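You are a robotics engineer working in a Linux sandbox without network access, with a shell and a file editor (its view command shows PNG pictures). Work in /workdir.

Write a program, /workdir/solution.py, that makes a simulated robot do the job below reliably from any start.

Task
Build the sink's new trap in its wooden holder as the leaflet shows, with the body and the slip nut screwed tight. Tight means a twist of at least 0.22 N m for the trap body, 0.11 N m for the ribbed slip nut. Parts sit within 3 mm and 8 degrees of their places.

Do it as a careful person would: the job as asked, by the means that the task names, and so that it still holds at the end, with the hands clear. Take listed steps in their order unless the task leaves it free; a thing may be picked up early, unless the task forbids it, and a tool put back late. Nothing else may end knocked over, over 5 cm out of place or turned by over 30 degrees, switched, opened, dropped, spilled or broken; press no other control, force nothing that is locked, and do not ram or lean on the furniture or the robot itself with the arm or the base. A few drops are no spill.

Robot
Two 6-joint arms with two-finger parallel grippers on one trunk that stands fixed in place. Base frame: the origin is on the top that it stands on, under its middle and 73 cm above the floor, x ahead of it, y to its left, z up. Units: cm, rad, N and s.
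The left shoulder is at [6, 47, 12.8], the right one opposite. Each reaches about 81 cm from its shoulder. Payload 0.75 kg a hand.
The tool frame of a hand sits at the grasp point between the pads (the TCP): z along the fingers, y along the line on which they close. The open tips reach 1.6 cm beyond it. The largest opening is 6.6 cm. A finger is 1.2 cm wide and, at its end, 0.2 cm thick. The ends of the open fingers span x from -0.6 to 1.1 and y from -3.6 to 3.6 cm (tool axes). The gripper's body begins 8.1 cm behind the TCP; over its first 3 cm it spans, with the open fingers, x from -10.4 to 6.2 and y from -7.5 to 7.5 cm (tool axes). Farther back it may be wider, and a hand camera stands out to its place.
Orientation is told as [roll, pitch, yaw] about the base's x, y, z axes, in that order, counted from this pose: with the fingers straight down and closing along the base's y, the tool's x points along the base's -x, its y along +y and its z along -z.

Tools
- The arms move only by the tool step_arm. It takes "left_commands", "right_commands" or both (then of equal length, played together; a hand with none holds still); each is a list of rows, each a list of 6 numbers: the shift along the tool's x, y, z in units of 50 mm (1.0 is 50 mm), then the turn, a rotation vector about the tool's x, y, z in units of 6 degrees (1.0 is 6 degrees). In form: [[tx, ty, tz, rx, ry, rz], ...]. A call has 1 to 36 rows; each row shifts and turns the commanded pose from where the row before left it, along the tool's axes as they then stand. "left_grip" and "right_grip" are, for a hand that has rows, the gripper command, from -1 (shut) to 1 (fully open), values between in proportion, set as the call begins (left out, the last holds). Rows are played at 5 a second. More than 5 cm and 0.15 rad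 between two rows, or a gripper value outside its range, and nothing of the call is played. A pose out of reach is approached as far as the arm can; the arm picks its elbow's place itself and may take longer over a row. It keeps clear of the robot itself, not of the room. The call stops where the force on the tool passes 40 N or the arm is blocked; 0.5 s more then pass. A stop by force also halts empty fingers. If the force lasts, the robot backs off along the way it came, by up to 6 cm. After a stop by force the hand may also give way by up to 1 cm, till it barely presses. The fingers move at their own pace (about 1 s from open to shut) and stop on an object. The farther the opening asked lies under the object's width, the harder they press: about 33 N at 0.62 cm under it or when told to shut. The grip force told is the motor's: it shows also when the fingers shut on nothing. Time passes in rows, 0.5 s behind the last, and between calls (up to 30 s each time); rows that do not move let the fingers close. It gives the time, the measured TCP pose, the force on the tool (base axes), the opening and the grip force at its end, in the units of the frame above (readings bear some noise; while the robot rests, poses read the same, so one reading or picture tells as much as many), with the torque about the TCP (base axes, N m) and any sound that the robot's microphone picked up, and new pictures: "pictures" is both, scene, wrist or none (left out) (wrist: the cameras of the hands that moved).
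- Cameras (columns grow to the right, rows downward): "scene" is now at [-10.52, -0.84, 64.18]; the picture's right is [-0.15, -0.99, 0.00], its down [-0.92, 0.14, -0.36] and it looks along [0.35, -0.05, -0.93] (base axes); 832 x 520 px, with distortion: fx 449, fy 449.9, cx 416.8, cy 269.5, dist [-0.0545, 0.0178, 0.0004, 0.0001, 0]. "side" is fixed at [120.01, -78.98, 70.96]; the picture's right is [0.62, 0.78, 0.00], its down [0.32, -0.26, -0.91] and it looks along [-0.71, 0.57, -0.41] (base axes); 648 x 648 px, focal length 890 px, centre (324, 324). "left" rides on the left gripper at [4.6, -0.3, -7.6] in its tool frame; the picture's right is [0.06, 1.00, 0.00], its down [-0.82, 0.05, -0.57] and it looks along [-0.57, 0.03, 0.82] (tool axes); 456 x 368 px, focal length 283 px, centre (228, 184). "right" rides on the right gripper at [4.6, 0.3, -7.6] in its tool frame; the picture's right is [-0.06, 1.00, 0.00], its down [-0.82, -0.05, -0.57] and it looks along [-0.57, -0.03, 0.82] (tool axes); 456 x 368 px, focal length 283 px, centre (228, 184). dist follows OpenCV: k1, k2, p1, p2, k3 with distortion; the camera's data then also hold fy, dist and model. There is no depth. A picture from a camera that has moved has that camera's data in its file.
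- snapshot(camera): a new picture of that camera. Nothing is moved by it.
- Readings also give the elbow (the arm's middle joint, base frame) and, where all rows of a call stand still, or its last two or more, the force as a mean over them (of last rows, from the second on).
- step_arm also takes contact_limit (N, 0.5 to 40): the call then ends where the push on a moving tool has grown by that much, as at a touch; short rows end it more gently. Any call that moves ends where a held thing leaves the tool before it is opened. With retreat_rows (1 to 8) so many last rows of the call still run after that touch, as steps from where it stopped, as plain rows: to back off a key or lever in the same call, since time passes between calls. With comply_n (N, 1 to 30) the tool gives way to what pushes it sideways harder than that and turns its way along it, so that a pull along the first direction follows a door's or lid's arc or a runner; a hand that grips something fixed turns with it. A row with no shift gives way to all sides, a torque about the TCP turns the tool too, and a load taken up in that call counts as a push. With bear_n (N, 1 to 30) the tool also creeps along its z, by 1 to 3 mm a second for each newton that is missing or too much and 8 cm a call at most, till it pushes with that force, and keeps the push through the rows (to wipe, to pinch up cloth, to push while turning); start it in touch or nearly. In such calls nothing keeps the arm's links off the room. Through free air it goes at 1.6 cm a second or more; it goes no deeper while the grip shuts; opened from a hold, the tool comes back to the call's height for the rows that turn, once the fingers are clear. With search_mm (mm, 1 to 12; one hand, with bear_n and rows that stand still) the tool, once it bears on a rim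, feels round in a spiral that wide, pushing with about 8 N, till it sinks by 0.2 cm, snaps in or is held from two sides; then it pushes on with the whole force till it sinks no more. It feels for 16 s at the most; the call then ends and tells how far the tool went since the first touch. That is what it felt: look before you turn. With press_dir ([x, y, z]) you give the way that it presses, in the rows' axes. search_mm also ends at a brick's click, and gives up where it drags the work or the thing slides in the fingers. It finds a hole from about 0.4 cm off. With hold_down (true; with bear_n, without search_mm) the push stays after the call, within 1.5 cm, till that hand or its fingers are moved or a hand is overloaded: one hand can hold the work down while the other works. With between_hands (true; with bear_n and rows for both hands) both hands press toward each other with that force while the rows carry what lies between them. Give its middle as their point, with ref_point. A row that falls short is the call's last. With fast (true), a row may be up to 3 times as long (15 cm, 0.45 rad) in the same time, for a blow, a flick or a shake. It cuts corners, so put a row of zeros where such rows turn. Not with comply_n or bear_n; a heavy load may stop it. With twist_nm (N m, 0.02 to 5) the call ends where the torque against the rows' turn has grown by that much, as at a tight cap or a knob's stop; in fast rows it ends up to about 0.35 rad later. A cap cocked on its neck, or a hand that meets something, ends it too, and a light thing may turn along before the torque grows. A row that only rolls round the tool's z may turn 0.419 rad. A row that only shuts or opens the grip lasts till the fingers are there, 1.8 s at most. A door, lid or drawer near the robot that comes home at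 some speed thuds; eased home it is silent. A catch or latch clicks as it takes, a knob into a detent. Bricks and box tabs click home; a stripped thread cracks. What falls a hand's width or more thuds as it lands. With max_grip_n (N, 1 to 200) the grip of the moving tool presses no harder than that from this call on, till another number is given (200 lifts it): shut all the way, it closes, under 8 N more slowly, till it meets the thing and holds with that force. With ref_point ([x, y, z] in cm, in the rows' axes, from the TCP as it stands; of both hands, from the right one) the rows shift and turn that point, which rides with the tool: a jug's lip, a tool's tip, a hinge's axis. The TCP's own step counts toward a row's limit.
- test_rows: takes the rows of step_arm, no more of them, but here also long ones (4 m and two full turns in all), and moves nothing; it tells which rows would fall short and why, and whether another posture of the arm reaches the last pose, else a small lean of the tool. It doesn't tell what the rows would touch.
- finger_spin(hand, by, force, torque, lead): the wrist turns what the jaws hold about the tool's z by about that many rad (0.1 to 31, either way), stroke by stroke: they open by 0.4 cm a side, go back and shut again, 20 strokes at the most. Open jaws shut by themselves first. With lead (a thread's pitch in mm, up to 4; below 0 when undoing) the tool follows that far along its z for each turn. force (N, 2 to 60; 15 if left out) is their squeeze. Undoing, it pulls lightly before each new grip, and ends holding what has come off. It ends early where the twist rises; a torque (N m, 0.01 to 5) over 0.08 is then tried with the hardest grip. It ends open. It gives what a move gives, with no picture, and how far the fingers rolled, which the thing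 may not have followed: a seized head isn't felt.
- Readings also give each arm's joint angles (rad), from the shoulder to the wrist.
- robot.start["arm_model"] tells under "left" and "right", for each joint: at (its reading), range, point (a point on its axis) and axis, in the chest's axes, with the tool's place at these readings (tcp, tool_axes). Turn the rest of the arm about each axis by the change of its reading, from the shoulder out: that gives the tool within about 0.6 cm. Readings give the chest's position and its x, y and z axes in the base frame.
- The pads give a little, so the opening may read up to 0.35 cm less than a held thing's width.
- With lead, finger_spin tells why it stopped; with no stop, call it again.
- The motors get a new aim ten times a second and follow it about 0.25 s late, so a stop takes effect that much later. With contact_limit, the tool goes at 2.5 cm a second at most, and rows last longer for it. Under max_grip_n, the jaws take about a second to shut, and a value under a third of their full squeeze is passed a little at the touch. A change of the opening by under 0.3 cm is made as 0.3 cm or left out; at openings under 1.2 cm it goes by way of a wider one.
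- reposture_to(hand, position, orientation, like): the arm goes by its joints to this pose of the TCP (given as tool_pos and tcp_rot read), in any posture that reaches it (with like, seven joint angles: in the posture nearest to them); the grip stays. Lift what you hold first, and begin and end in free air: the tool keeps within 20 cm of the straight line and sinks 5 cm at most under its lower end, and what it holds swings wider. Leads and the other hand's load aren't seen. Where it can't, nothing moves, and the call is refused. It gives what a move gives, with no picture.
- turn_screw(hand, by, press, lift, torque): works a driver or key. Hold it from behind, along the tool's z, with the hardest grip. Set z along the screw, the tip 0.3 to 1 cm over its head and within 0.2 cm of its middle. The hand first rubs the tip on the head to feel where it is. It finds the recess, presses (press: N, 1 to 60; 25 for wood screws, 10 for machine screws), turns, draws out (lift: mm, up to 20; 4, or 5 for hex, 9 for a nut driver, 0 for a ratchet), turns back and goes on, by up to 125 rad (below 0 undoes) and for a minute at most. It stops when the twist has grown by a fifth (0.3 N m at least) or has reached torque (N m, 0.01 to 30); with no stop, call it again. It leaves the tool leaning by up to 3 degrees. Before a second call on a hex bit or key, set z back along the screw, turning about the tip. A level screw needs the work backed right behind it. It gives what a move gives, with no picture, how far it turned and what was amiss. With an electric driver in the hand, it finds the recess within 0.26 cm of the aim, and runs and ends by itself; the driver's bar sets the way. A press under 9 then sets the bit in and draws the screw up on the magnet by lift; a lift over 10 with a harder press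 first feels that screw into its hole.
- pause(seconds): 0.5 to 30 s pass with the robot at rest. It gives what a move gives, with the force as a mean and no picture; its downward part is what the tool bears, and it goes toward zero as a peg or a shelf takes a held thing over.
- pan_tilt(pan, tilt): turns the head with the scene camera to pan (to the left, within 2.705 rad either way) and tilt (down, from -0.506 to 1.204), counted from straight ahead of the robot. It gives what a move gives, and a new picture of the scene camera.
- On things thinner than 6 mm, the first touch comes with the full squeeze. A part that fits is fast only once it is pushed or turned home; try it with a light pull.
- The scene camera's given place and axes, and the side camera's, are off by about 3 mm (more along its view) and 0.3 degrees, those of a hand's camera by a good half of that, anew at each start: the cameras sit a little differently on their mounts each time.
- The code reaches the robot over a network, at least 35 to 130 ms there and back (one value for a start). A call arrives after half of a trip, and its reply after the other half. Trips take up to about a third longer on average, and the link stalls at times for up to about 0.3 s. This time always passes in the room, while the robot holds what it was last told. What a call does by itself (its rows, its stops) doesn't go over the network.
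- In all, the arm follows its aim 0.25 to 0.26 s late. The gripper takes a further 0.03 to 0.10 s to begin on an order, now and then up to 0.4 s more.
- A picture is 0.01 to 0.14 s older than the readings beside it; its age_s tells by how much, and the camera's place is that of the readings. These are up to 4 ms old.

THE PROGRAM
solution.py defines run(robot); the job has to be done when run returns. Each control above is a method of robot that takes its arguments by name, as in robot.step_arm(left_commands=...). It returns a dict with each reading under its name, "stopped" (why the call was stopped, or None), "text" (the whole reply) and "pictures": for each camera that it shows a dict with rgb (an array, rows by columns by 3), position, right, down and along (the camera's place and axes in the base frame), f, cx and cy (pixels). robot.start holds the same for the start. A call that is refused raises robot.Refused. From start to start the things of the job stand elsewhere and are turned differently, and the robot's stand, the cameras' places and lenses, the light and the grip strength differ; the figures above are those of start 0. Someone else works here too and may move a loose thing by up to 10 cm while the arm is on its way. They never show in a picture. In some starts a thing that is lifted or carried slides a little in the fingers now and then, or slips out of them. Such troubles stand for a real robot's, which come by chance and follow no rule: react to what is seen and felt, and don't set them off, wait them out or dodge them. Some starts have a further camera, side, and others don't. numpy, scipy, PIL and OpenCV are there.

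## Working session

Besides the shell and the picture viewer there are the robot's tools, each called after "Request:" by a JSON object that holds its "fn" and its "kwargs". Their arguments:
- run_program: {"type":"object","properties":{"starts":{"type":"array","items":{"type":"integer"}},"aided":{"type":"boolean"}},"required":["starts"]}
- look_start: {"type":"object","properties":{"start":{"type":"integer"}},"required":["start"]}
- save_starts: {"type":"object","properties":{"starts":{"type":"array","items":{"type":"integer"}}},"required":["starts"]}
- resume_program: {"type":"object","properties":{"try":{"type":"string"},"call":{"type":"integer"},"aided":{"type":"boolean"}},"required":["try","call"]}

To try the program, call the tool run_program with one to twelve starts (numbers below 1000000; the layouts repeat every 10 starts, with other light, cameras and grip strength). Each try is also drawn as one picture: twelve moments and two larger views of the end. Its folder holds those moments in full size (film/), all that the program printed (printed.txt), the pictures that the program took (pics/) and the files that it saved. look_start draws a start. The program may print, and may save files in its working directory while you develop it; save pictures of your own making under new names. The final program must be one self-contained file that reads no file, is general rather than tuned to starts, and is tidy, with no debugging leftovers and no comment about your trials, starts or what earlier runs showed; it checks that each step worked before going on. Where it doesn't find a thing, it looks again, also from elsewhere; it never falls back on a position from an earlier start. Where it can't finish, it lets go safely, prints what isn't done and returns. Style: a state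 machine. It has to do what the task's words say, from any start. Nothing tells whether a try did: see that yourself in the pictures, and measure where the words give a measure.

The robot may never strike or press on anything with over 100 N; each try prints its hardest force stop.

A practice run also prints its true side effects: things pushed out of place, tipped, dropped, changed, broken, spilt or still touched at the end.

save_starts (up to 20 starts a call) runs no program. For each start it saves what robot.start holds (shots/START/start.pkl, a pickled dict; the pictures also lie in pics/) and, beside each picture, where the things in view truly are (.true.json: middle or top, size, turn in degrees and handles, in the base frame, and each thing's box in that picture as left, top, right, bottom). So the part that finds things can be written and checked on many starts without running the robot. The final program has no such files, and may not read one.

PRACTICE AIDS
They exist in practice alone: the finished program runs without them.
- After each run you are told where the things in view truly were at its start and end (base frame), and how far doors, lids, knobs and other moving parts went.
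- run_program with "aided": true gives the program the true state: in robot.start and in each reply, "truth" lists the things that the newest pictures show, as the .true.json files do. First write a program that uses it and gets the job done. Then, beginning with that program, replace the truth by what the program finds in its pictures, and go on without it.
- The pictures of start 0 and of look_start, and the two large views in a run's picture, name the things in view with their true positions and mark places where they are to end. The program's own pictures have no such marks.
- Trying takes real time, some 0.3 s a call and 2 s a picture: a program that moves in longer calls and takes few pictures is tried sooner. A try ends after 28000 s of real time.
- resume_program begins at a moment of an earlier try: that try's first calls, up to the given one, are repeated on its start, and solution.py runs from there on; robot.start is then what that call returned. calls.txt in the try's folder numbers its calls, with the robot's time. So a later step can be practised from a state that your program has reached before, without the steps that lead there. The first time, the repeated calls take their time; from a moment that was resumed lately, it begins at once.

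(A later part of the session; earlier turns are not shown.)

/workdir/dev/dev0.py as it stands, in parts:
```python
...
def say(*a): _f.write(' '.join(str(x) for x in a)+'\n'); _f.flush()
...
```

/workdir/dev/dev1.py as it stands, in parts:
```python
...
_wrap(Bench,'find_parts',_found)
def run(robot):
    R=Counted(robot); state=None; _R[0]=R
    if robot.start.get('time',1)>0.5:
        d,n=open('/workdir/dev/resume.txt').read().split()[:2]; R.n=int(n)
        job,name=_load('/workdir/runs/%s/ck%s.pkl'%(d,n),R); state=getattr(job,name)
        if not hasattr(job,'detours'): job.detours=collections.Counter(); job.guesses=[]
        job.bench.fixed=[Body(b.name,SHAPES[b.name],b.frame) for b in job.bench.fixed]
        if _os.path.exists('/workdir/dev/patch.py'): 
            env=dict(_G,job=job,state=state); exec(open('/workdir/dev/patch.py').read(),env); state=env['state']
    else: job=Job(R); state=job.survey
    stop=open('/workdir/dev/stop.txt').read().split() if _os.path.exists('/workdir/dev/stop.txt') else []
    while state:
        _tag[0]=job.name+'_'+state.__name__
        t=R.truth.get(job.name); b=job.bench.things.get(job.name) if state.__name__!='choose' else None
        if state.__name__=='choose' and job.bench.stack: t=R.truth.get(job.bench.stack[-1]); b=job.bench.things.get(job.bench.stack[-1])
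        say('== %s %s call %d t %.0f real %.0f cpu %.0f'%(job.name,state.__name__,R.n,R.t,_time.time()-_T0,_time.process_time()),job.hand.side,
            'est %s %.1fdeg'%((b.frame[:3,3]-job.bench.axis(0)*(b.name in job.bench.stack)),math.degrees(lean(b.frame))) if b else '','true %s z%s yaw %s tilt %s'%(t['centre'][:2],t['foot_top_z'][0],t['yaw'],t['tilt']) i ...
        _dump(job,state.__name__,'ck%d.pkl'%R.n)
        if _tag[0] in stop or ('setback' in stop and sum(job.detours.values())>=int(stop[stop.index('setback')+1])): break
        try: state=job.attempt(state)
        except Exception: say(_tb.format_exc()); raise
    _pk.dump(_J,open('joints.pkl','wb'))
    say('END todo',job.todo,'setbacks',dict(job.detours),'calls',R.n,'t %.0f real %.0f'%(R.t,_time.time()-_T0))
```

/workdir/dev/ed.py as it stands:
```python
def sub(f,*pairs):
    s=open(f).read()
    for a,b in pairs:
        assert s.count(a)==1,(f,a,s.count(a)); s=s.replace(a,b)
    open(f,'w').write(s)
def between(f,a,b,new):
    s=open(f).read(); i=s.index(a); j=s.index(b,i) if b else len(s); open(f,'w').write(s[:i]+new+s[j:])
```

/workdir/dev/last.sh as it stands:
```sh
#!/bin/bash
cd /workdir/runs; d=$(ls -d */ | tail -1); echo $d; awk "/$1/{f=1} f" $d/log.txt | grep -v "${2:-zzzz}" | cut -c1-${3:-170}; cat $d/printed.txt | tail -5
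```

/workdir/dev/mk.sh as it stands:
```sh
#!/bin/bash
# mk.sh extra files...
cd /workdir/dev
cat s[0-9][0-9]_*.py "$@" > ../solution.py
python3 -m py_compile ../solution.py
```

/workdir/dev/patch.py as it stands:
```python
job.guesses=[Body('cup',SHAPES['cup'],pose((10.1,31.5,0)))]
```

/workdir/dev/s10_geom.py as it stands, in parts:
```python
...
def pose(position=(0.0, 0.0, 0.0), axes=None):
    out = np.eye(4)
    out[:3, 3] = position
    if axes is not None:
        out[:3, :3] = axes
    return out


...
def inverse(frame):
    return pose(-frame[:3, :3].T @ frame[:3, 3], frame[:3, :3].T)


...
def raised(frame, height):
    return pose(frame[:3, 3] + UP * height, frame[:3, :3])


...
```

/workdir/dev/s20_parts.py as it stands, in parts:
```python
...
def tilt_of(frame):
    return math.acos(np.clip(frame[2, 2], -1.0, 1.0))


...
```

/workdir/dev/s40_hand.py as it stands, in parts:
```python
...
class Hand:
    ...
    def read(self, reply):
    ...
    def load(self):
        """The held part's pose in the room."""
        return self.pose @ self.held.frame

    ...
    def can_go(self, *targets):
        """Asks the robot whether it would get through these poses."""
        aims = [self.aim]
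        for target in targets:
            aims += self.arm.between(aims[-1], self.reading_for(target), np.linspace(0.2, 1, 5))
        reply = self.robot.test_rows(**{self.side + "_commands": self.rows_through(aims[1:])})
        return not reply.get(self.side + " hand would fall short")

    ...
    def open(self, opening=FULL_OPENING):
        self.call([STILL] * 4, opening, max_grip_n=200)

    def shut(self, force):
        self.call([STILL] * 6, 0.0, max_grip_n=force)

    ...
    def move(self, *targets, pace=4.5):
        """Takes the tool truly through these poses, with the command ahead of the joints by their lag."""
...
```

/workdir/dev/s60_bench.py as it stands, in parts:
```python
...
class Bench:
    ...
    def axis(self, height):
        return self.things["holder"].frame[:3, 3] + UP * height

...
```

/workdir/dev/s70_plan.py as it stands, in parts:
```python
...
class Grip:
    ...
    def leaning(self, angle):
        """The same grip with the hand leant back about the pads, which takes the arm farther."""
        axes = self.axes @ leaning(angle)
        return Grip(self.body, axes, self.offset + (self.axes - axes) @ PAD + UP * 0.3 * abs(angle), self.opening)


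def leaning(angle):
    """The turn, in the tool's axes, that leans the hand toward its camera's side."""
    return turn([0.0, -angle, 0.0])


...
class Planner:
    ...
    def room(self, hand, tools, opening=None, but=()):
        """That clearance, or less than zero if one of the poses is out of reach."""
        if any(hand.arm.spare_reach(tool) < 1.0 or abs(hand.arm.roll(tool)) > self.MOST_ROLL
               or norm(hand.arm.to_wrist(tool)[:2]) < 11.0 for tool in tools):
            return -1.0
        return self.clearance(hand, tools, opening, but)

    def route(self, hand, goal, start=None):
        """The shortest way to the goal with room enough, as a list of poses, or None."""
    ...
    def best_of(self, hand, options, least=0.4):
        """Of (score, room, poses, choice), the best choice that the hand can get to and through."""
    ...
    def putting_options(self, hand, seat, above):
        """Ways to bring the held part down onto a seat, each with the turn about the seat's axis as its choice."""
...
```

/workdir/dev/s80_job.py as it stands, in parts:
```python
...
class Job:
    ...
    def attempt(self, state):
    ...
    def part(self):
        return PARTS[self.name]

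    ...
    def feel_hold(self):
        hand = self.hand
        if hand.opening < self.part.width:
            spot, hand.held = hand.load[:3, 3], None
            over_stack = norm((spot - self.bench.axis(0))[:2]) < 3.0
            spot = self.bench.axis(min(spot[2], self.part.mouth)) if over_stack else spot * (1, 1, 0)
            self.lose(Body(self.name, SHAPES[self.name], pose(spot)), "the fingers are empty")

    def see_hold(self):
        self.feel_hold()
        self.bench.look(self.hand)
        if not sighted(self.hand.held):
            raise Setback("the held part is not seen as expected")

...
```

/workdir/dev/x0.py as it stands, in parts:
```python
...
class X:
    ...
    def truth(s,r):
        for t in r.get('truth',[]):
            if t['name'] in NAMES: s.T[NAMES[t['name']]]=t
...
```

```bash
cd /workdir/dev; ./last.sh == zzz 220
```

```text
043_start123/
== cup find call 37 t 77 real 78 cpu 0 left  
      move l reach 21 z 26 roll -0.1 sag [-3.  -0.5 -3. ] [-0.4  0.3 -0.3] miss [-0.2  0.5 -1.3]
      stray 1 -> 0.68 [14.5 30.2  3. ] tilt 69 h -7 0.78/55 | 0.66 [14.5 30.1  3. ] tilt 69 h -5 0.76/54 | 0.28 [14.6 30.1  3. ] tilt 90 h 3 0.33/70 10.9s
== cup choose call 39 t 81 real 94 cpu 12 left  true [14.7, 30.8] z-1.9 yaw 71.0 tilt 68
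== cup examine call 39 t 81 real 94 cpu 12 left  true [14.7, 30.8] z-1.9 yaw 71.0 tilt 68
      move l reach 14 z 17 roll -1.8 sag [ 1.3 -0.5  1.8] [-0.5 -0.2  0.6] miss [ 0.8 -1.4  0.8]
   look 2 l holder 0.96/67 rest 0.80/46 fitting 0.57/69 seal 0.61/92 cup 0.07/150 | d 1.2mm 0.1deg 0.3s
      stray 3 -> 0.78 [14.5 30.2  3. ] tilt 68 h -6 0.83/168 | 0.76 [14.5 30.2  3. ] tilt 68 h -7 0.85/170 | 0.64 [14.5 30.2  3. ] tilt 68 h -7 0.85/170 7.6s
      move l reach 14 z 14 roll 1.5 sag [0.2 0.1 4.3] [ 0.3 -0.7 -0.2] miss [0.2 0.8 1.7]
   look 4 l rest 0.86/50 body 0.90/106 seal 0.61/101 cup 0.80/141 | d 0.7mm 0.1deg 0.2s
== cup choose call 46 t 116 real 136 cpu 20 left  true [14.7, 30.8] z-1.9 yaw 71.0 tilt 68
      grip left lean 0.40 roll 0.9 0.1s
== cup pick call 47 t 116 real 137 cpu 20 left est [11.74 30.49  1.85] 68.5deg true [14.7, 30.8] z-1.9 yaw 71.0 tilt 68
      move l reach 19 z 10 roll 0.8 sag [-2.3 -1.3 -0.9] [-0.3  0.3 -0.2] miss [ 0.4 -1.1 -0.8]
   look 5 l rest 0.85/60 seal 0.67/89 cup 0.81/254 | d 0.3mm 0.2deg 0.1s
      lower [ 0.4 -0.2  0.5] mm F1.7 
   look 6 l rest 0.81/42 seal 0.56/71 cup 0.76/310 | d 0.5mm 0.2deg 0.2s
      lower [-0.3  0.1 -0.4] mm F1.8 
   look 7 l rest 0.00/23 seal 0.62/45 cup 0.81/388 | d 0.2mm 0.0deg 0.2s
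      shut w5.67
      move l reach 19 z 10 roll 0.8 sag [-1.6 -1.4 -3.6] [-0.6  0.7 -0.3] miss [ 0.7 -0.6 -1.4]
      rise 6.5 reach 19: [ 0.9  0.2 63.7] [ 0.1  0.  -0.1]
   look 8 l [cup 0.81/383 at [ 2.78 -0.    3.16] ax [-41.4   0.1]] rest 0.90/49 seal 0.72/94 | d 0.3mm 0.1deg 0.1s
== cup set_down call 63 t 137 real 163 cpu 21 left  true [14.8, 30.7] z4.5 yaw 71.0 tilt 69
      free spot [26.99 33.    0.  ] tilt 1 lean 0.81 roll -0.5 0.3s
      move l reach 25 z 8 roll -0.6 sag [-2.2 -4.8 -2.6] [-0.6  0.2 -0.1] miss [-2.3 -2.6 -0.3]
   look 9 l [cup 0.79/382 at [ 2.82 -0.01  3.15] ax [-41.4   0.2]] holder 0.82/72 rest 0.64/14 body 0.56/9 | d 0.9mm 0.2deg 0.2s
      lower [-0.1  0.6  0.4] mm F1.2 
      land (-0.7 0.4 2.8|1) (1.1 -1.0 1.2|7) (2.6 -1.9 1.2|10)
      move l reach 25 z 10 roll -0.7 sag [-2.5 -4.7 -5.9] [-1.   0.7 -0.2] miss [-1.  -0.7 -0.7]
      rise 6.0 reach 25: [-0.4 -1.2 59.3] [-0.1  0.  -0.2]
== cup choose call 75 t 157 real 194 cpu 22 left  true [27.4, 33.4] z0.0 yaw -2.0 tilt 0
== cup examine call 75 t 157 real 194 cpu 22 left est [27.25 32.8   0.12] 1.0deg true [27.4, 33.4] z0.0 yaw -2.0 tilt 0
      move l reach 19 z 17 roll -0.1 sag [-2.8 -1.1 -4.2] [-0.5  0.4 -0.3] miss [1.7 2.4 0. ]
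   look 10 l rest 0.70/43 body 0.67/18 seal 0.64/64 cup 0.88/161 | d 0.5mm 0.1deg 0.2s
      stray 11 -> 0.88 [27.2 32.8  3. ] tilt 0 h -104 0.89/162 | 0.39 [27.7 32.9  3. ] tilt 179 h 132 0.41/145 | 0.35 [27.8 32.3  3. ] tilt 69 h 133 0.36/170 7.7s
      move l reach 22 z 11 roll 1.2 sag [-0.6  0.1 -0.1] [-0.2  0.1  0.3] miss [0.8 1.  0.4]
   look 12 l cup 0.85/206 | d 1.1mm 0.2deg 0.1s
== cup choose call 82 t 174 real 219 cpu 30 left  true [27.4, 33.4] z0.0 yaw -2.0 tilt 0
      grip left lean 0.00 roll 0.0 0.1s
== cup pick call 83 t 174 real 220 cpu 30 left est [27.22 32.86  0.  ] 0.0deg true [27.4, 33.4] z0.0 yaw -2.0 tilt 0
      move l reach 18 z 9 roll -0.1 sag [ 1.7 -2.2  1.6] [-0.6 -0.1 -0. ] miss [ 1.4 -0.5  2.6]
   look 13 l body 0.00/26 cup 0.89/224 | d 0.1mm 0.0deg 0.1s
      yaw True 0.0
      move l reach 26 z 13 roll -0.1 sag [-3.3 -2.1 -2.4] [-0.7  0.5 -0.2] miss [-1.5 -1.4 -0.2]
   look 14 l rest 0.74/19 cup 0.88/181 | d 0.6mm 0.0deg 0.1s
      lower [-0.6  0.1  0.6] mm F2.7 
   look 15 l cup 0.90/211 | d 0.2mm 0.1deg 0.1s
      lower [-0.8  0.6 -0.4] mm F0.1 
   look 16 l cup 0.93/279 | d 0.1mm 0.1deg 0.1s
      shut w5.67
      move l reach 26 z 13 roll -0.1 sag [-3.6 -0.5 -4.7] [-0.5  1.4  0. ] miss [0.1 1.5 0.9]
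      rise 6.5 reach 26: [-0.5  1.4 65.9] [-0.1  0.2  0.1]
   look 17 l [cup 0.92/265 at [0.18 0.02 5.96] ax [ 0.4 -0.1]] rest 0.67/12 | d 0.1mm 0.0deg 0.1s
== cup place call 102 t 199 real 249 cpu 32 left  true [27.6, 33.6] z6.6 yaw -2.0 tilt 0
      move l reach 44 z 11 roll 0.2 sag [-4.   2.4 -0.2] [0.1 0.5 0.2] miss [1.2 0.7 4.2]
   look 18 l [cup 0.94/265 at [0.18 0.02 5.95] ax [ 0.4 -0. ]] holder 0.94/169 nut 0.82/82 body 0.98/56 pipe 0.75/99 | d 1.5mm 0.2deg 0.3s
      lower [-0.3  0.4 -0.4] mm F0.6 
   look 19 l [cup 0.95/265 at [0.18 0.02 5.95] ax [ 0.4 -0.1]] holder 0.89/178 nut 0.85/34 body 1.00/23 pipe 0.66/88 | d 0.3mm 0.1deg 0.2s
      land (-0.6 1.4 17.5|0) (-0.3 1.2 13.6|0) (0.0 0.6 11.1|2) (0.3 -0.1 8.2|2) (0.5 -0.5 6.0|1) (0.5 -0.5 4.0|2) (0.6 -0.6 1.0|4) (0.6 -0.5 0.9|7)
== cup check call 117 t 217 real 280 cpu 32 left  true [16.0, 5.0] z0.6 yaw -32.0 tilt 1
      move l reach 44 z 12 roll 0.1 sag [ -4.4   0.6 -12.6] [ 0.1  1.8 -0.1] miss [ 0.7  0.6 -2.1]
      rise 4.5 reach 44: [-0.4  0.8 42.9] [ 0.4 -0.  -0.2]
   look 20 l holder 0.94/240 nut 0.83/84 body 0.95/44 pipe 0.73/102 cup 0.90/199 | d 0.2mm 0.1deg 0.3s
== seal choose call 120 t 220 real 285 cpu 33 left est [ 0.02 -0.03  0.63] 0.1deg true [16.0, 5.0] z0.6 yaw -32.0 tilt 0
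END todo ['seal', 'body', 'pipe', 'washer', 'nut', 'fitting'] setbacks {'cup': 4} calls 120 t 220 real 285
```

```bash
cd /workdir/dev; rm patch.py; python3 - <<'E'
exec(open('ed.py').read())
sub('dev1.py',('''def run(robot):''','''import random as _random
def _drop(job,mode,rng):
    hand=job.hand; part=job.part; p=hand.pose; frac=rng.uniform(0.35,0.9); way=None
    if mode in 'BC':
        seat=pose(job.bench.axis(part.lands)); above=part.mouth-part.lands+3.0
        turned=job.planner.best_of(hand,job.planner.putting_options(hand,seat,above))
        if turned is not None:
            goal=raised(seat,above)@turned@inverse(hand.held.frame); way=job.planner.route(hand,goal)
            if mode=='C':
                hand.move(*way); job.see_hold(); goal=pose((rng.gauss(0,.25),rng.gauss(0,.25),-rng.uniform(0,2)))@goal; way=[goal]; frac=1.0
    if way is None:
        for _ in range(60):
            goal=pose((rng.uniform(-5,5),rng.uniform(-5,5),rng.uniform(0,4)))@p
            if mode in 'DE': goal=goal@pose(axes=leaning(rng.choice([-0.9,1.1,1.3]) if mode=='E' else rng.choice([-0.6,0.6,0.9])))
            if job.planner.room(hand,[goal])>1.5:
                way=job.planner.route(hand,goal)
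                if way and hand.can_go(*way): break
        if mode in 'DE': frac=1.0
    play=hand.play
    def split(aims,**k):
        n=min(len(aims)-1,max(1,int(len(aims)*frac))); r=play(aims[:n],**k); return r or play(aims[n:]+aims[-1:]*2,opening=min(6.6,hand.opening+1.5),**k)
    hand.play=split
    try: hand.move(*way)
    finally: del hand.play
    hand.open(); hand.shut(part.force); say('   DROP',mode,'from',hand.load[:3,3]); job.feel_hold()
    return job.place
def run(robot):'''),('''    while state:
        _tag''','''    plan=open('/workdir/dev/drops.txt').read().split() if _os.path.exists('/workdir/dev/drops.txt') else []
    rng=_random.Random(int(abs(robot.start['left_tool_pos'][0]*100)))
    if not hasattr(job,'dropped'): job.dropped=[]
    while state:
        modes=dict(w.split(':') for w in plan if ':' in w)
        if 'table' in plan and job.todo and (job.name not in modes or job.name in job.dropped and (job.detours[job.name]>8 and not job.hand.held or state==job.place or state==job.pick and job.name!='seal' and tilt_of(job.grip.body.frame)<0.01)):
            if job.hand.held: job.attempt(job.set_down)
            say('== TABLE DONE',job.name,job.detours[job.name],R.truth.get(job.name)); job.todo.pop(0); job.guesses=[]; state=job.choose; continue
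        if state==job.place and job.name in modes and job.name not in job.dropped:
            job.dropped.append(job.name); mode=rng.choice(modes[job.name])
            def drop(): return _drop(job,mode,rng)
            state=job.attempt(drop); continue
        _tag'''),("'true %s z%s yaw %s tilt %s'%(t['centre'][:2],t['foot_top_z'][0],t['yaw'],t['tilt'])","'true %s yaw %s tilt %s'%(t['centre'],t['yaw'],t['tilt'])"))
E
./mk.sh dev0.py dev1.py; echo "table cup:DE seal:A body:DE pipe:AD washer:D nut:E fitting:DE" > drops.txt; echo "" > stop.txt
```

```text
(no output)
```

Request:
{"fn": "run_program", "kwargs": {"starts": [105,108], "aided": true}}

```text
start 105: the program crashed; ended at 979 s after 566 calls; force stops 1, the hardest at 59 N; side effects: trap washer is still touched; picture: runs/044_start105/film.png
truly, at the start (base frame, cm): trap cup middle [9.6, 21.5, 3.0], turned -162.0 degrees; black seal middle [20.1, 22.5, 1.4], turned -107.0 degrees; inlet pipe middle [25.5, 11.3, 3.8], turned -170.0 degrees; red washer middle [3.6, 8.9, 0.4], turned -69.0 degrees; steel waste fitting middle [4.7, -17.6, 2.0], turned 114.0 degrees; trap body middle [-0.9, 20.3, 3.4], turned -25.0 degrees; ribbed slip nut middle [20.2, -19.1, 1.2], turned -155.0 degrees; trap leaflet middle [39.1, 13.1, 13.3], turned -91.0 degrees; seal rest middle [20.1, 22.5, 0.6], turned -107.0 degrees
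truly, at the end (base frame, cm): trap cup middle [9.4, 21.4, 3.0], turned 128.0 degrees; black seal middle [23.7, 30.1, 0.2], turned -91.0 degrees; inlet pipe middle [23.6, 14.7, 1.6], turned -150.0 degrees; red washer middle [2.2, 6.4, 0.5], turned -68.0 degrees; steel waste fitting middle [4.7, -17.6, 2.0], turned 114.0 degrees; trap body middle [30.9, 41.3, 3.4], turned -33.0 degrees; ribbed slip nut middle [20.2, -19.1, 1.2], turned -155.0 degrees; seal rest middle [20.2, 22.7, 0.6], turned -105.0 degrees; trap leaflet middle [39.1, 13.1, 13.3], turned -91.0 degrees
setback while at drop (cup): the fingers are empty
setback while at drop (seal): the fingers are empty
setback while at drop (body): the fingers are empty
setback while at drop (pipe): the fingers are empty
setback while at pick (pipe): the fingers are empty
setback while at pick (pipe): the fingers are empty
setback while at pick (washer): it is not where it was seen
Traceback (most recent call last):
  File "solution.py", line 2123, in run
    state=job.attempt(drop); continue
  File "solution.py", line 1533, in attempt
    return state()
  File "solution.py", line 2122, in drop
    def drop(): return _drop(job,mode,rng)
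                       ~~~~~^^^^^^^^^^^^^^
  File "solution.py", line 2097, in _drop
    try: hand.move(*way)
         ~~~~~~~~~^^^^^^
TypeError: <run_path>._wrap.<locals>.g() argument after * must be an iterable, not NoneType

start 108: the program ran to its end; ended at 1484 s after 560 calls; force stops 0; side effects: trap body on the floor; picture: runs/044_start108/film.png
truly, at the start (base frame, cm): trap cup middle [3.2, -21.6, 3.0], turned 41.0 degrees; black seal middle [31.4, 8.3, 1.4], turned -106.0 degrees; inlet pipe middle [25.0, -16.0, 3.8], turned -75.0 degrees; red washer middle [19.0, -22.8, 0.4], turned -14.0 degrees; steel waste fitting middle [29.1, -25.2, 2.0], turned 151.0 degrees; trap body middle [7.1, 23.2, 3.4], turned -51.0 degrees; ribbed slip nut middle [25.1, -40.4, 1.2], turned 34.0 degrees
truly, at the end (base frame, cm): trap cup middle [4.3, -6.7, 2.9], turned -77.0 degrees; black seal middle [24.1, 21.4, 0.2], turned -61.0 degrees; inlet pipe middle [27.1, -16.4, 3.8], turned -79.0 degrees; red washer middle [16.7, -21.7, 0.4], turned -13.0 degrees; steel waste fitting middle [36.2, -35.7, 2.0], turned 76.0 degrees; trap body middle [-85.4, 29.7, -70.5], turned 87.0 degrees; ribbed slip nut middle [19.9, -44.7, 1.2], turned 69.0 degrees; seal rest middle [31.2, 8.4, 0.6], turned -106.0 degrees
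setback while at drop (cup): the fingers are empty
setback while at choose (cup): no hand can get at it
setback while at choose (cup): no hand can get at it
setback while at choose (cup): no hand can get at it
setback while at choose (cup): no hand can get at it
setback while at choose (cup): no hand can get at it
setback while at choose (cup): no hand can get at it
setback while at choose (cup): no hand can get at it
setback while at choose (cup): no hand can get at it
setback while at drop (seal): the fingers are empty
setback while at drop (body): the fingers are empty
setback while at drop (pipe): the fingers are empty
setback while at pick (washer): the held part is not seen as expected
setback while at recover (washer): the fingers are empty
setback while at drop (washer): the fingers are empty
setback while at drop (nut): the fingers are empty
setback while at drop (fitting): the fingers are empty
```

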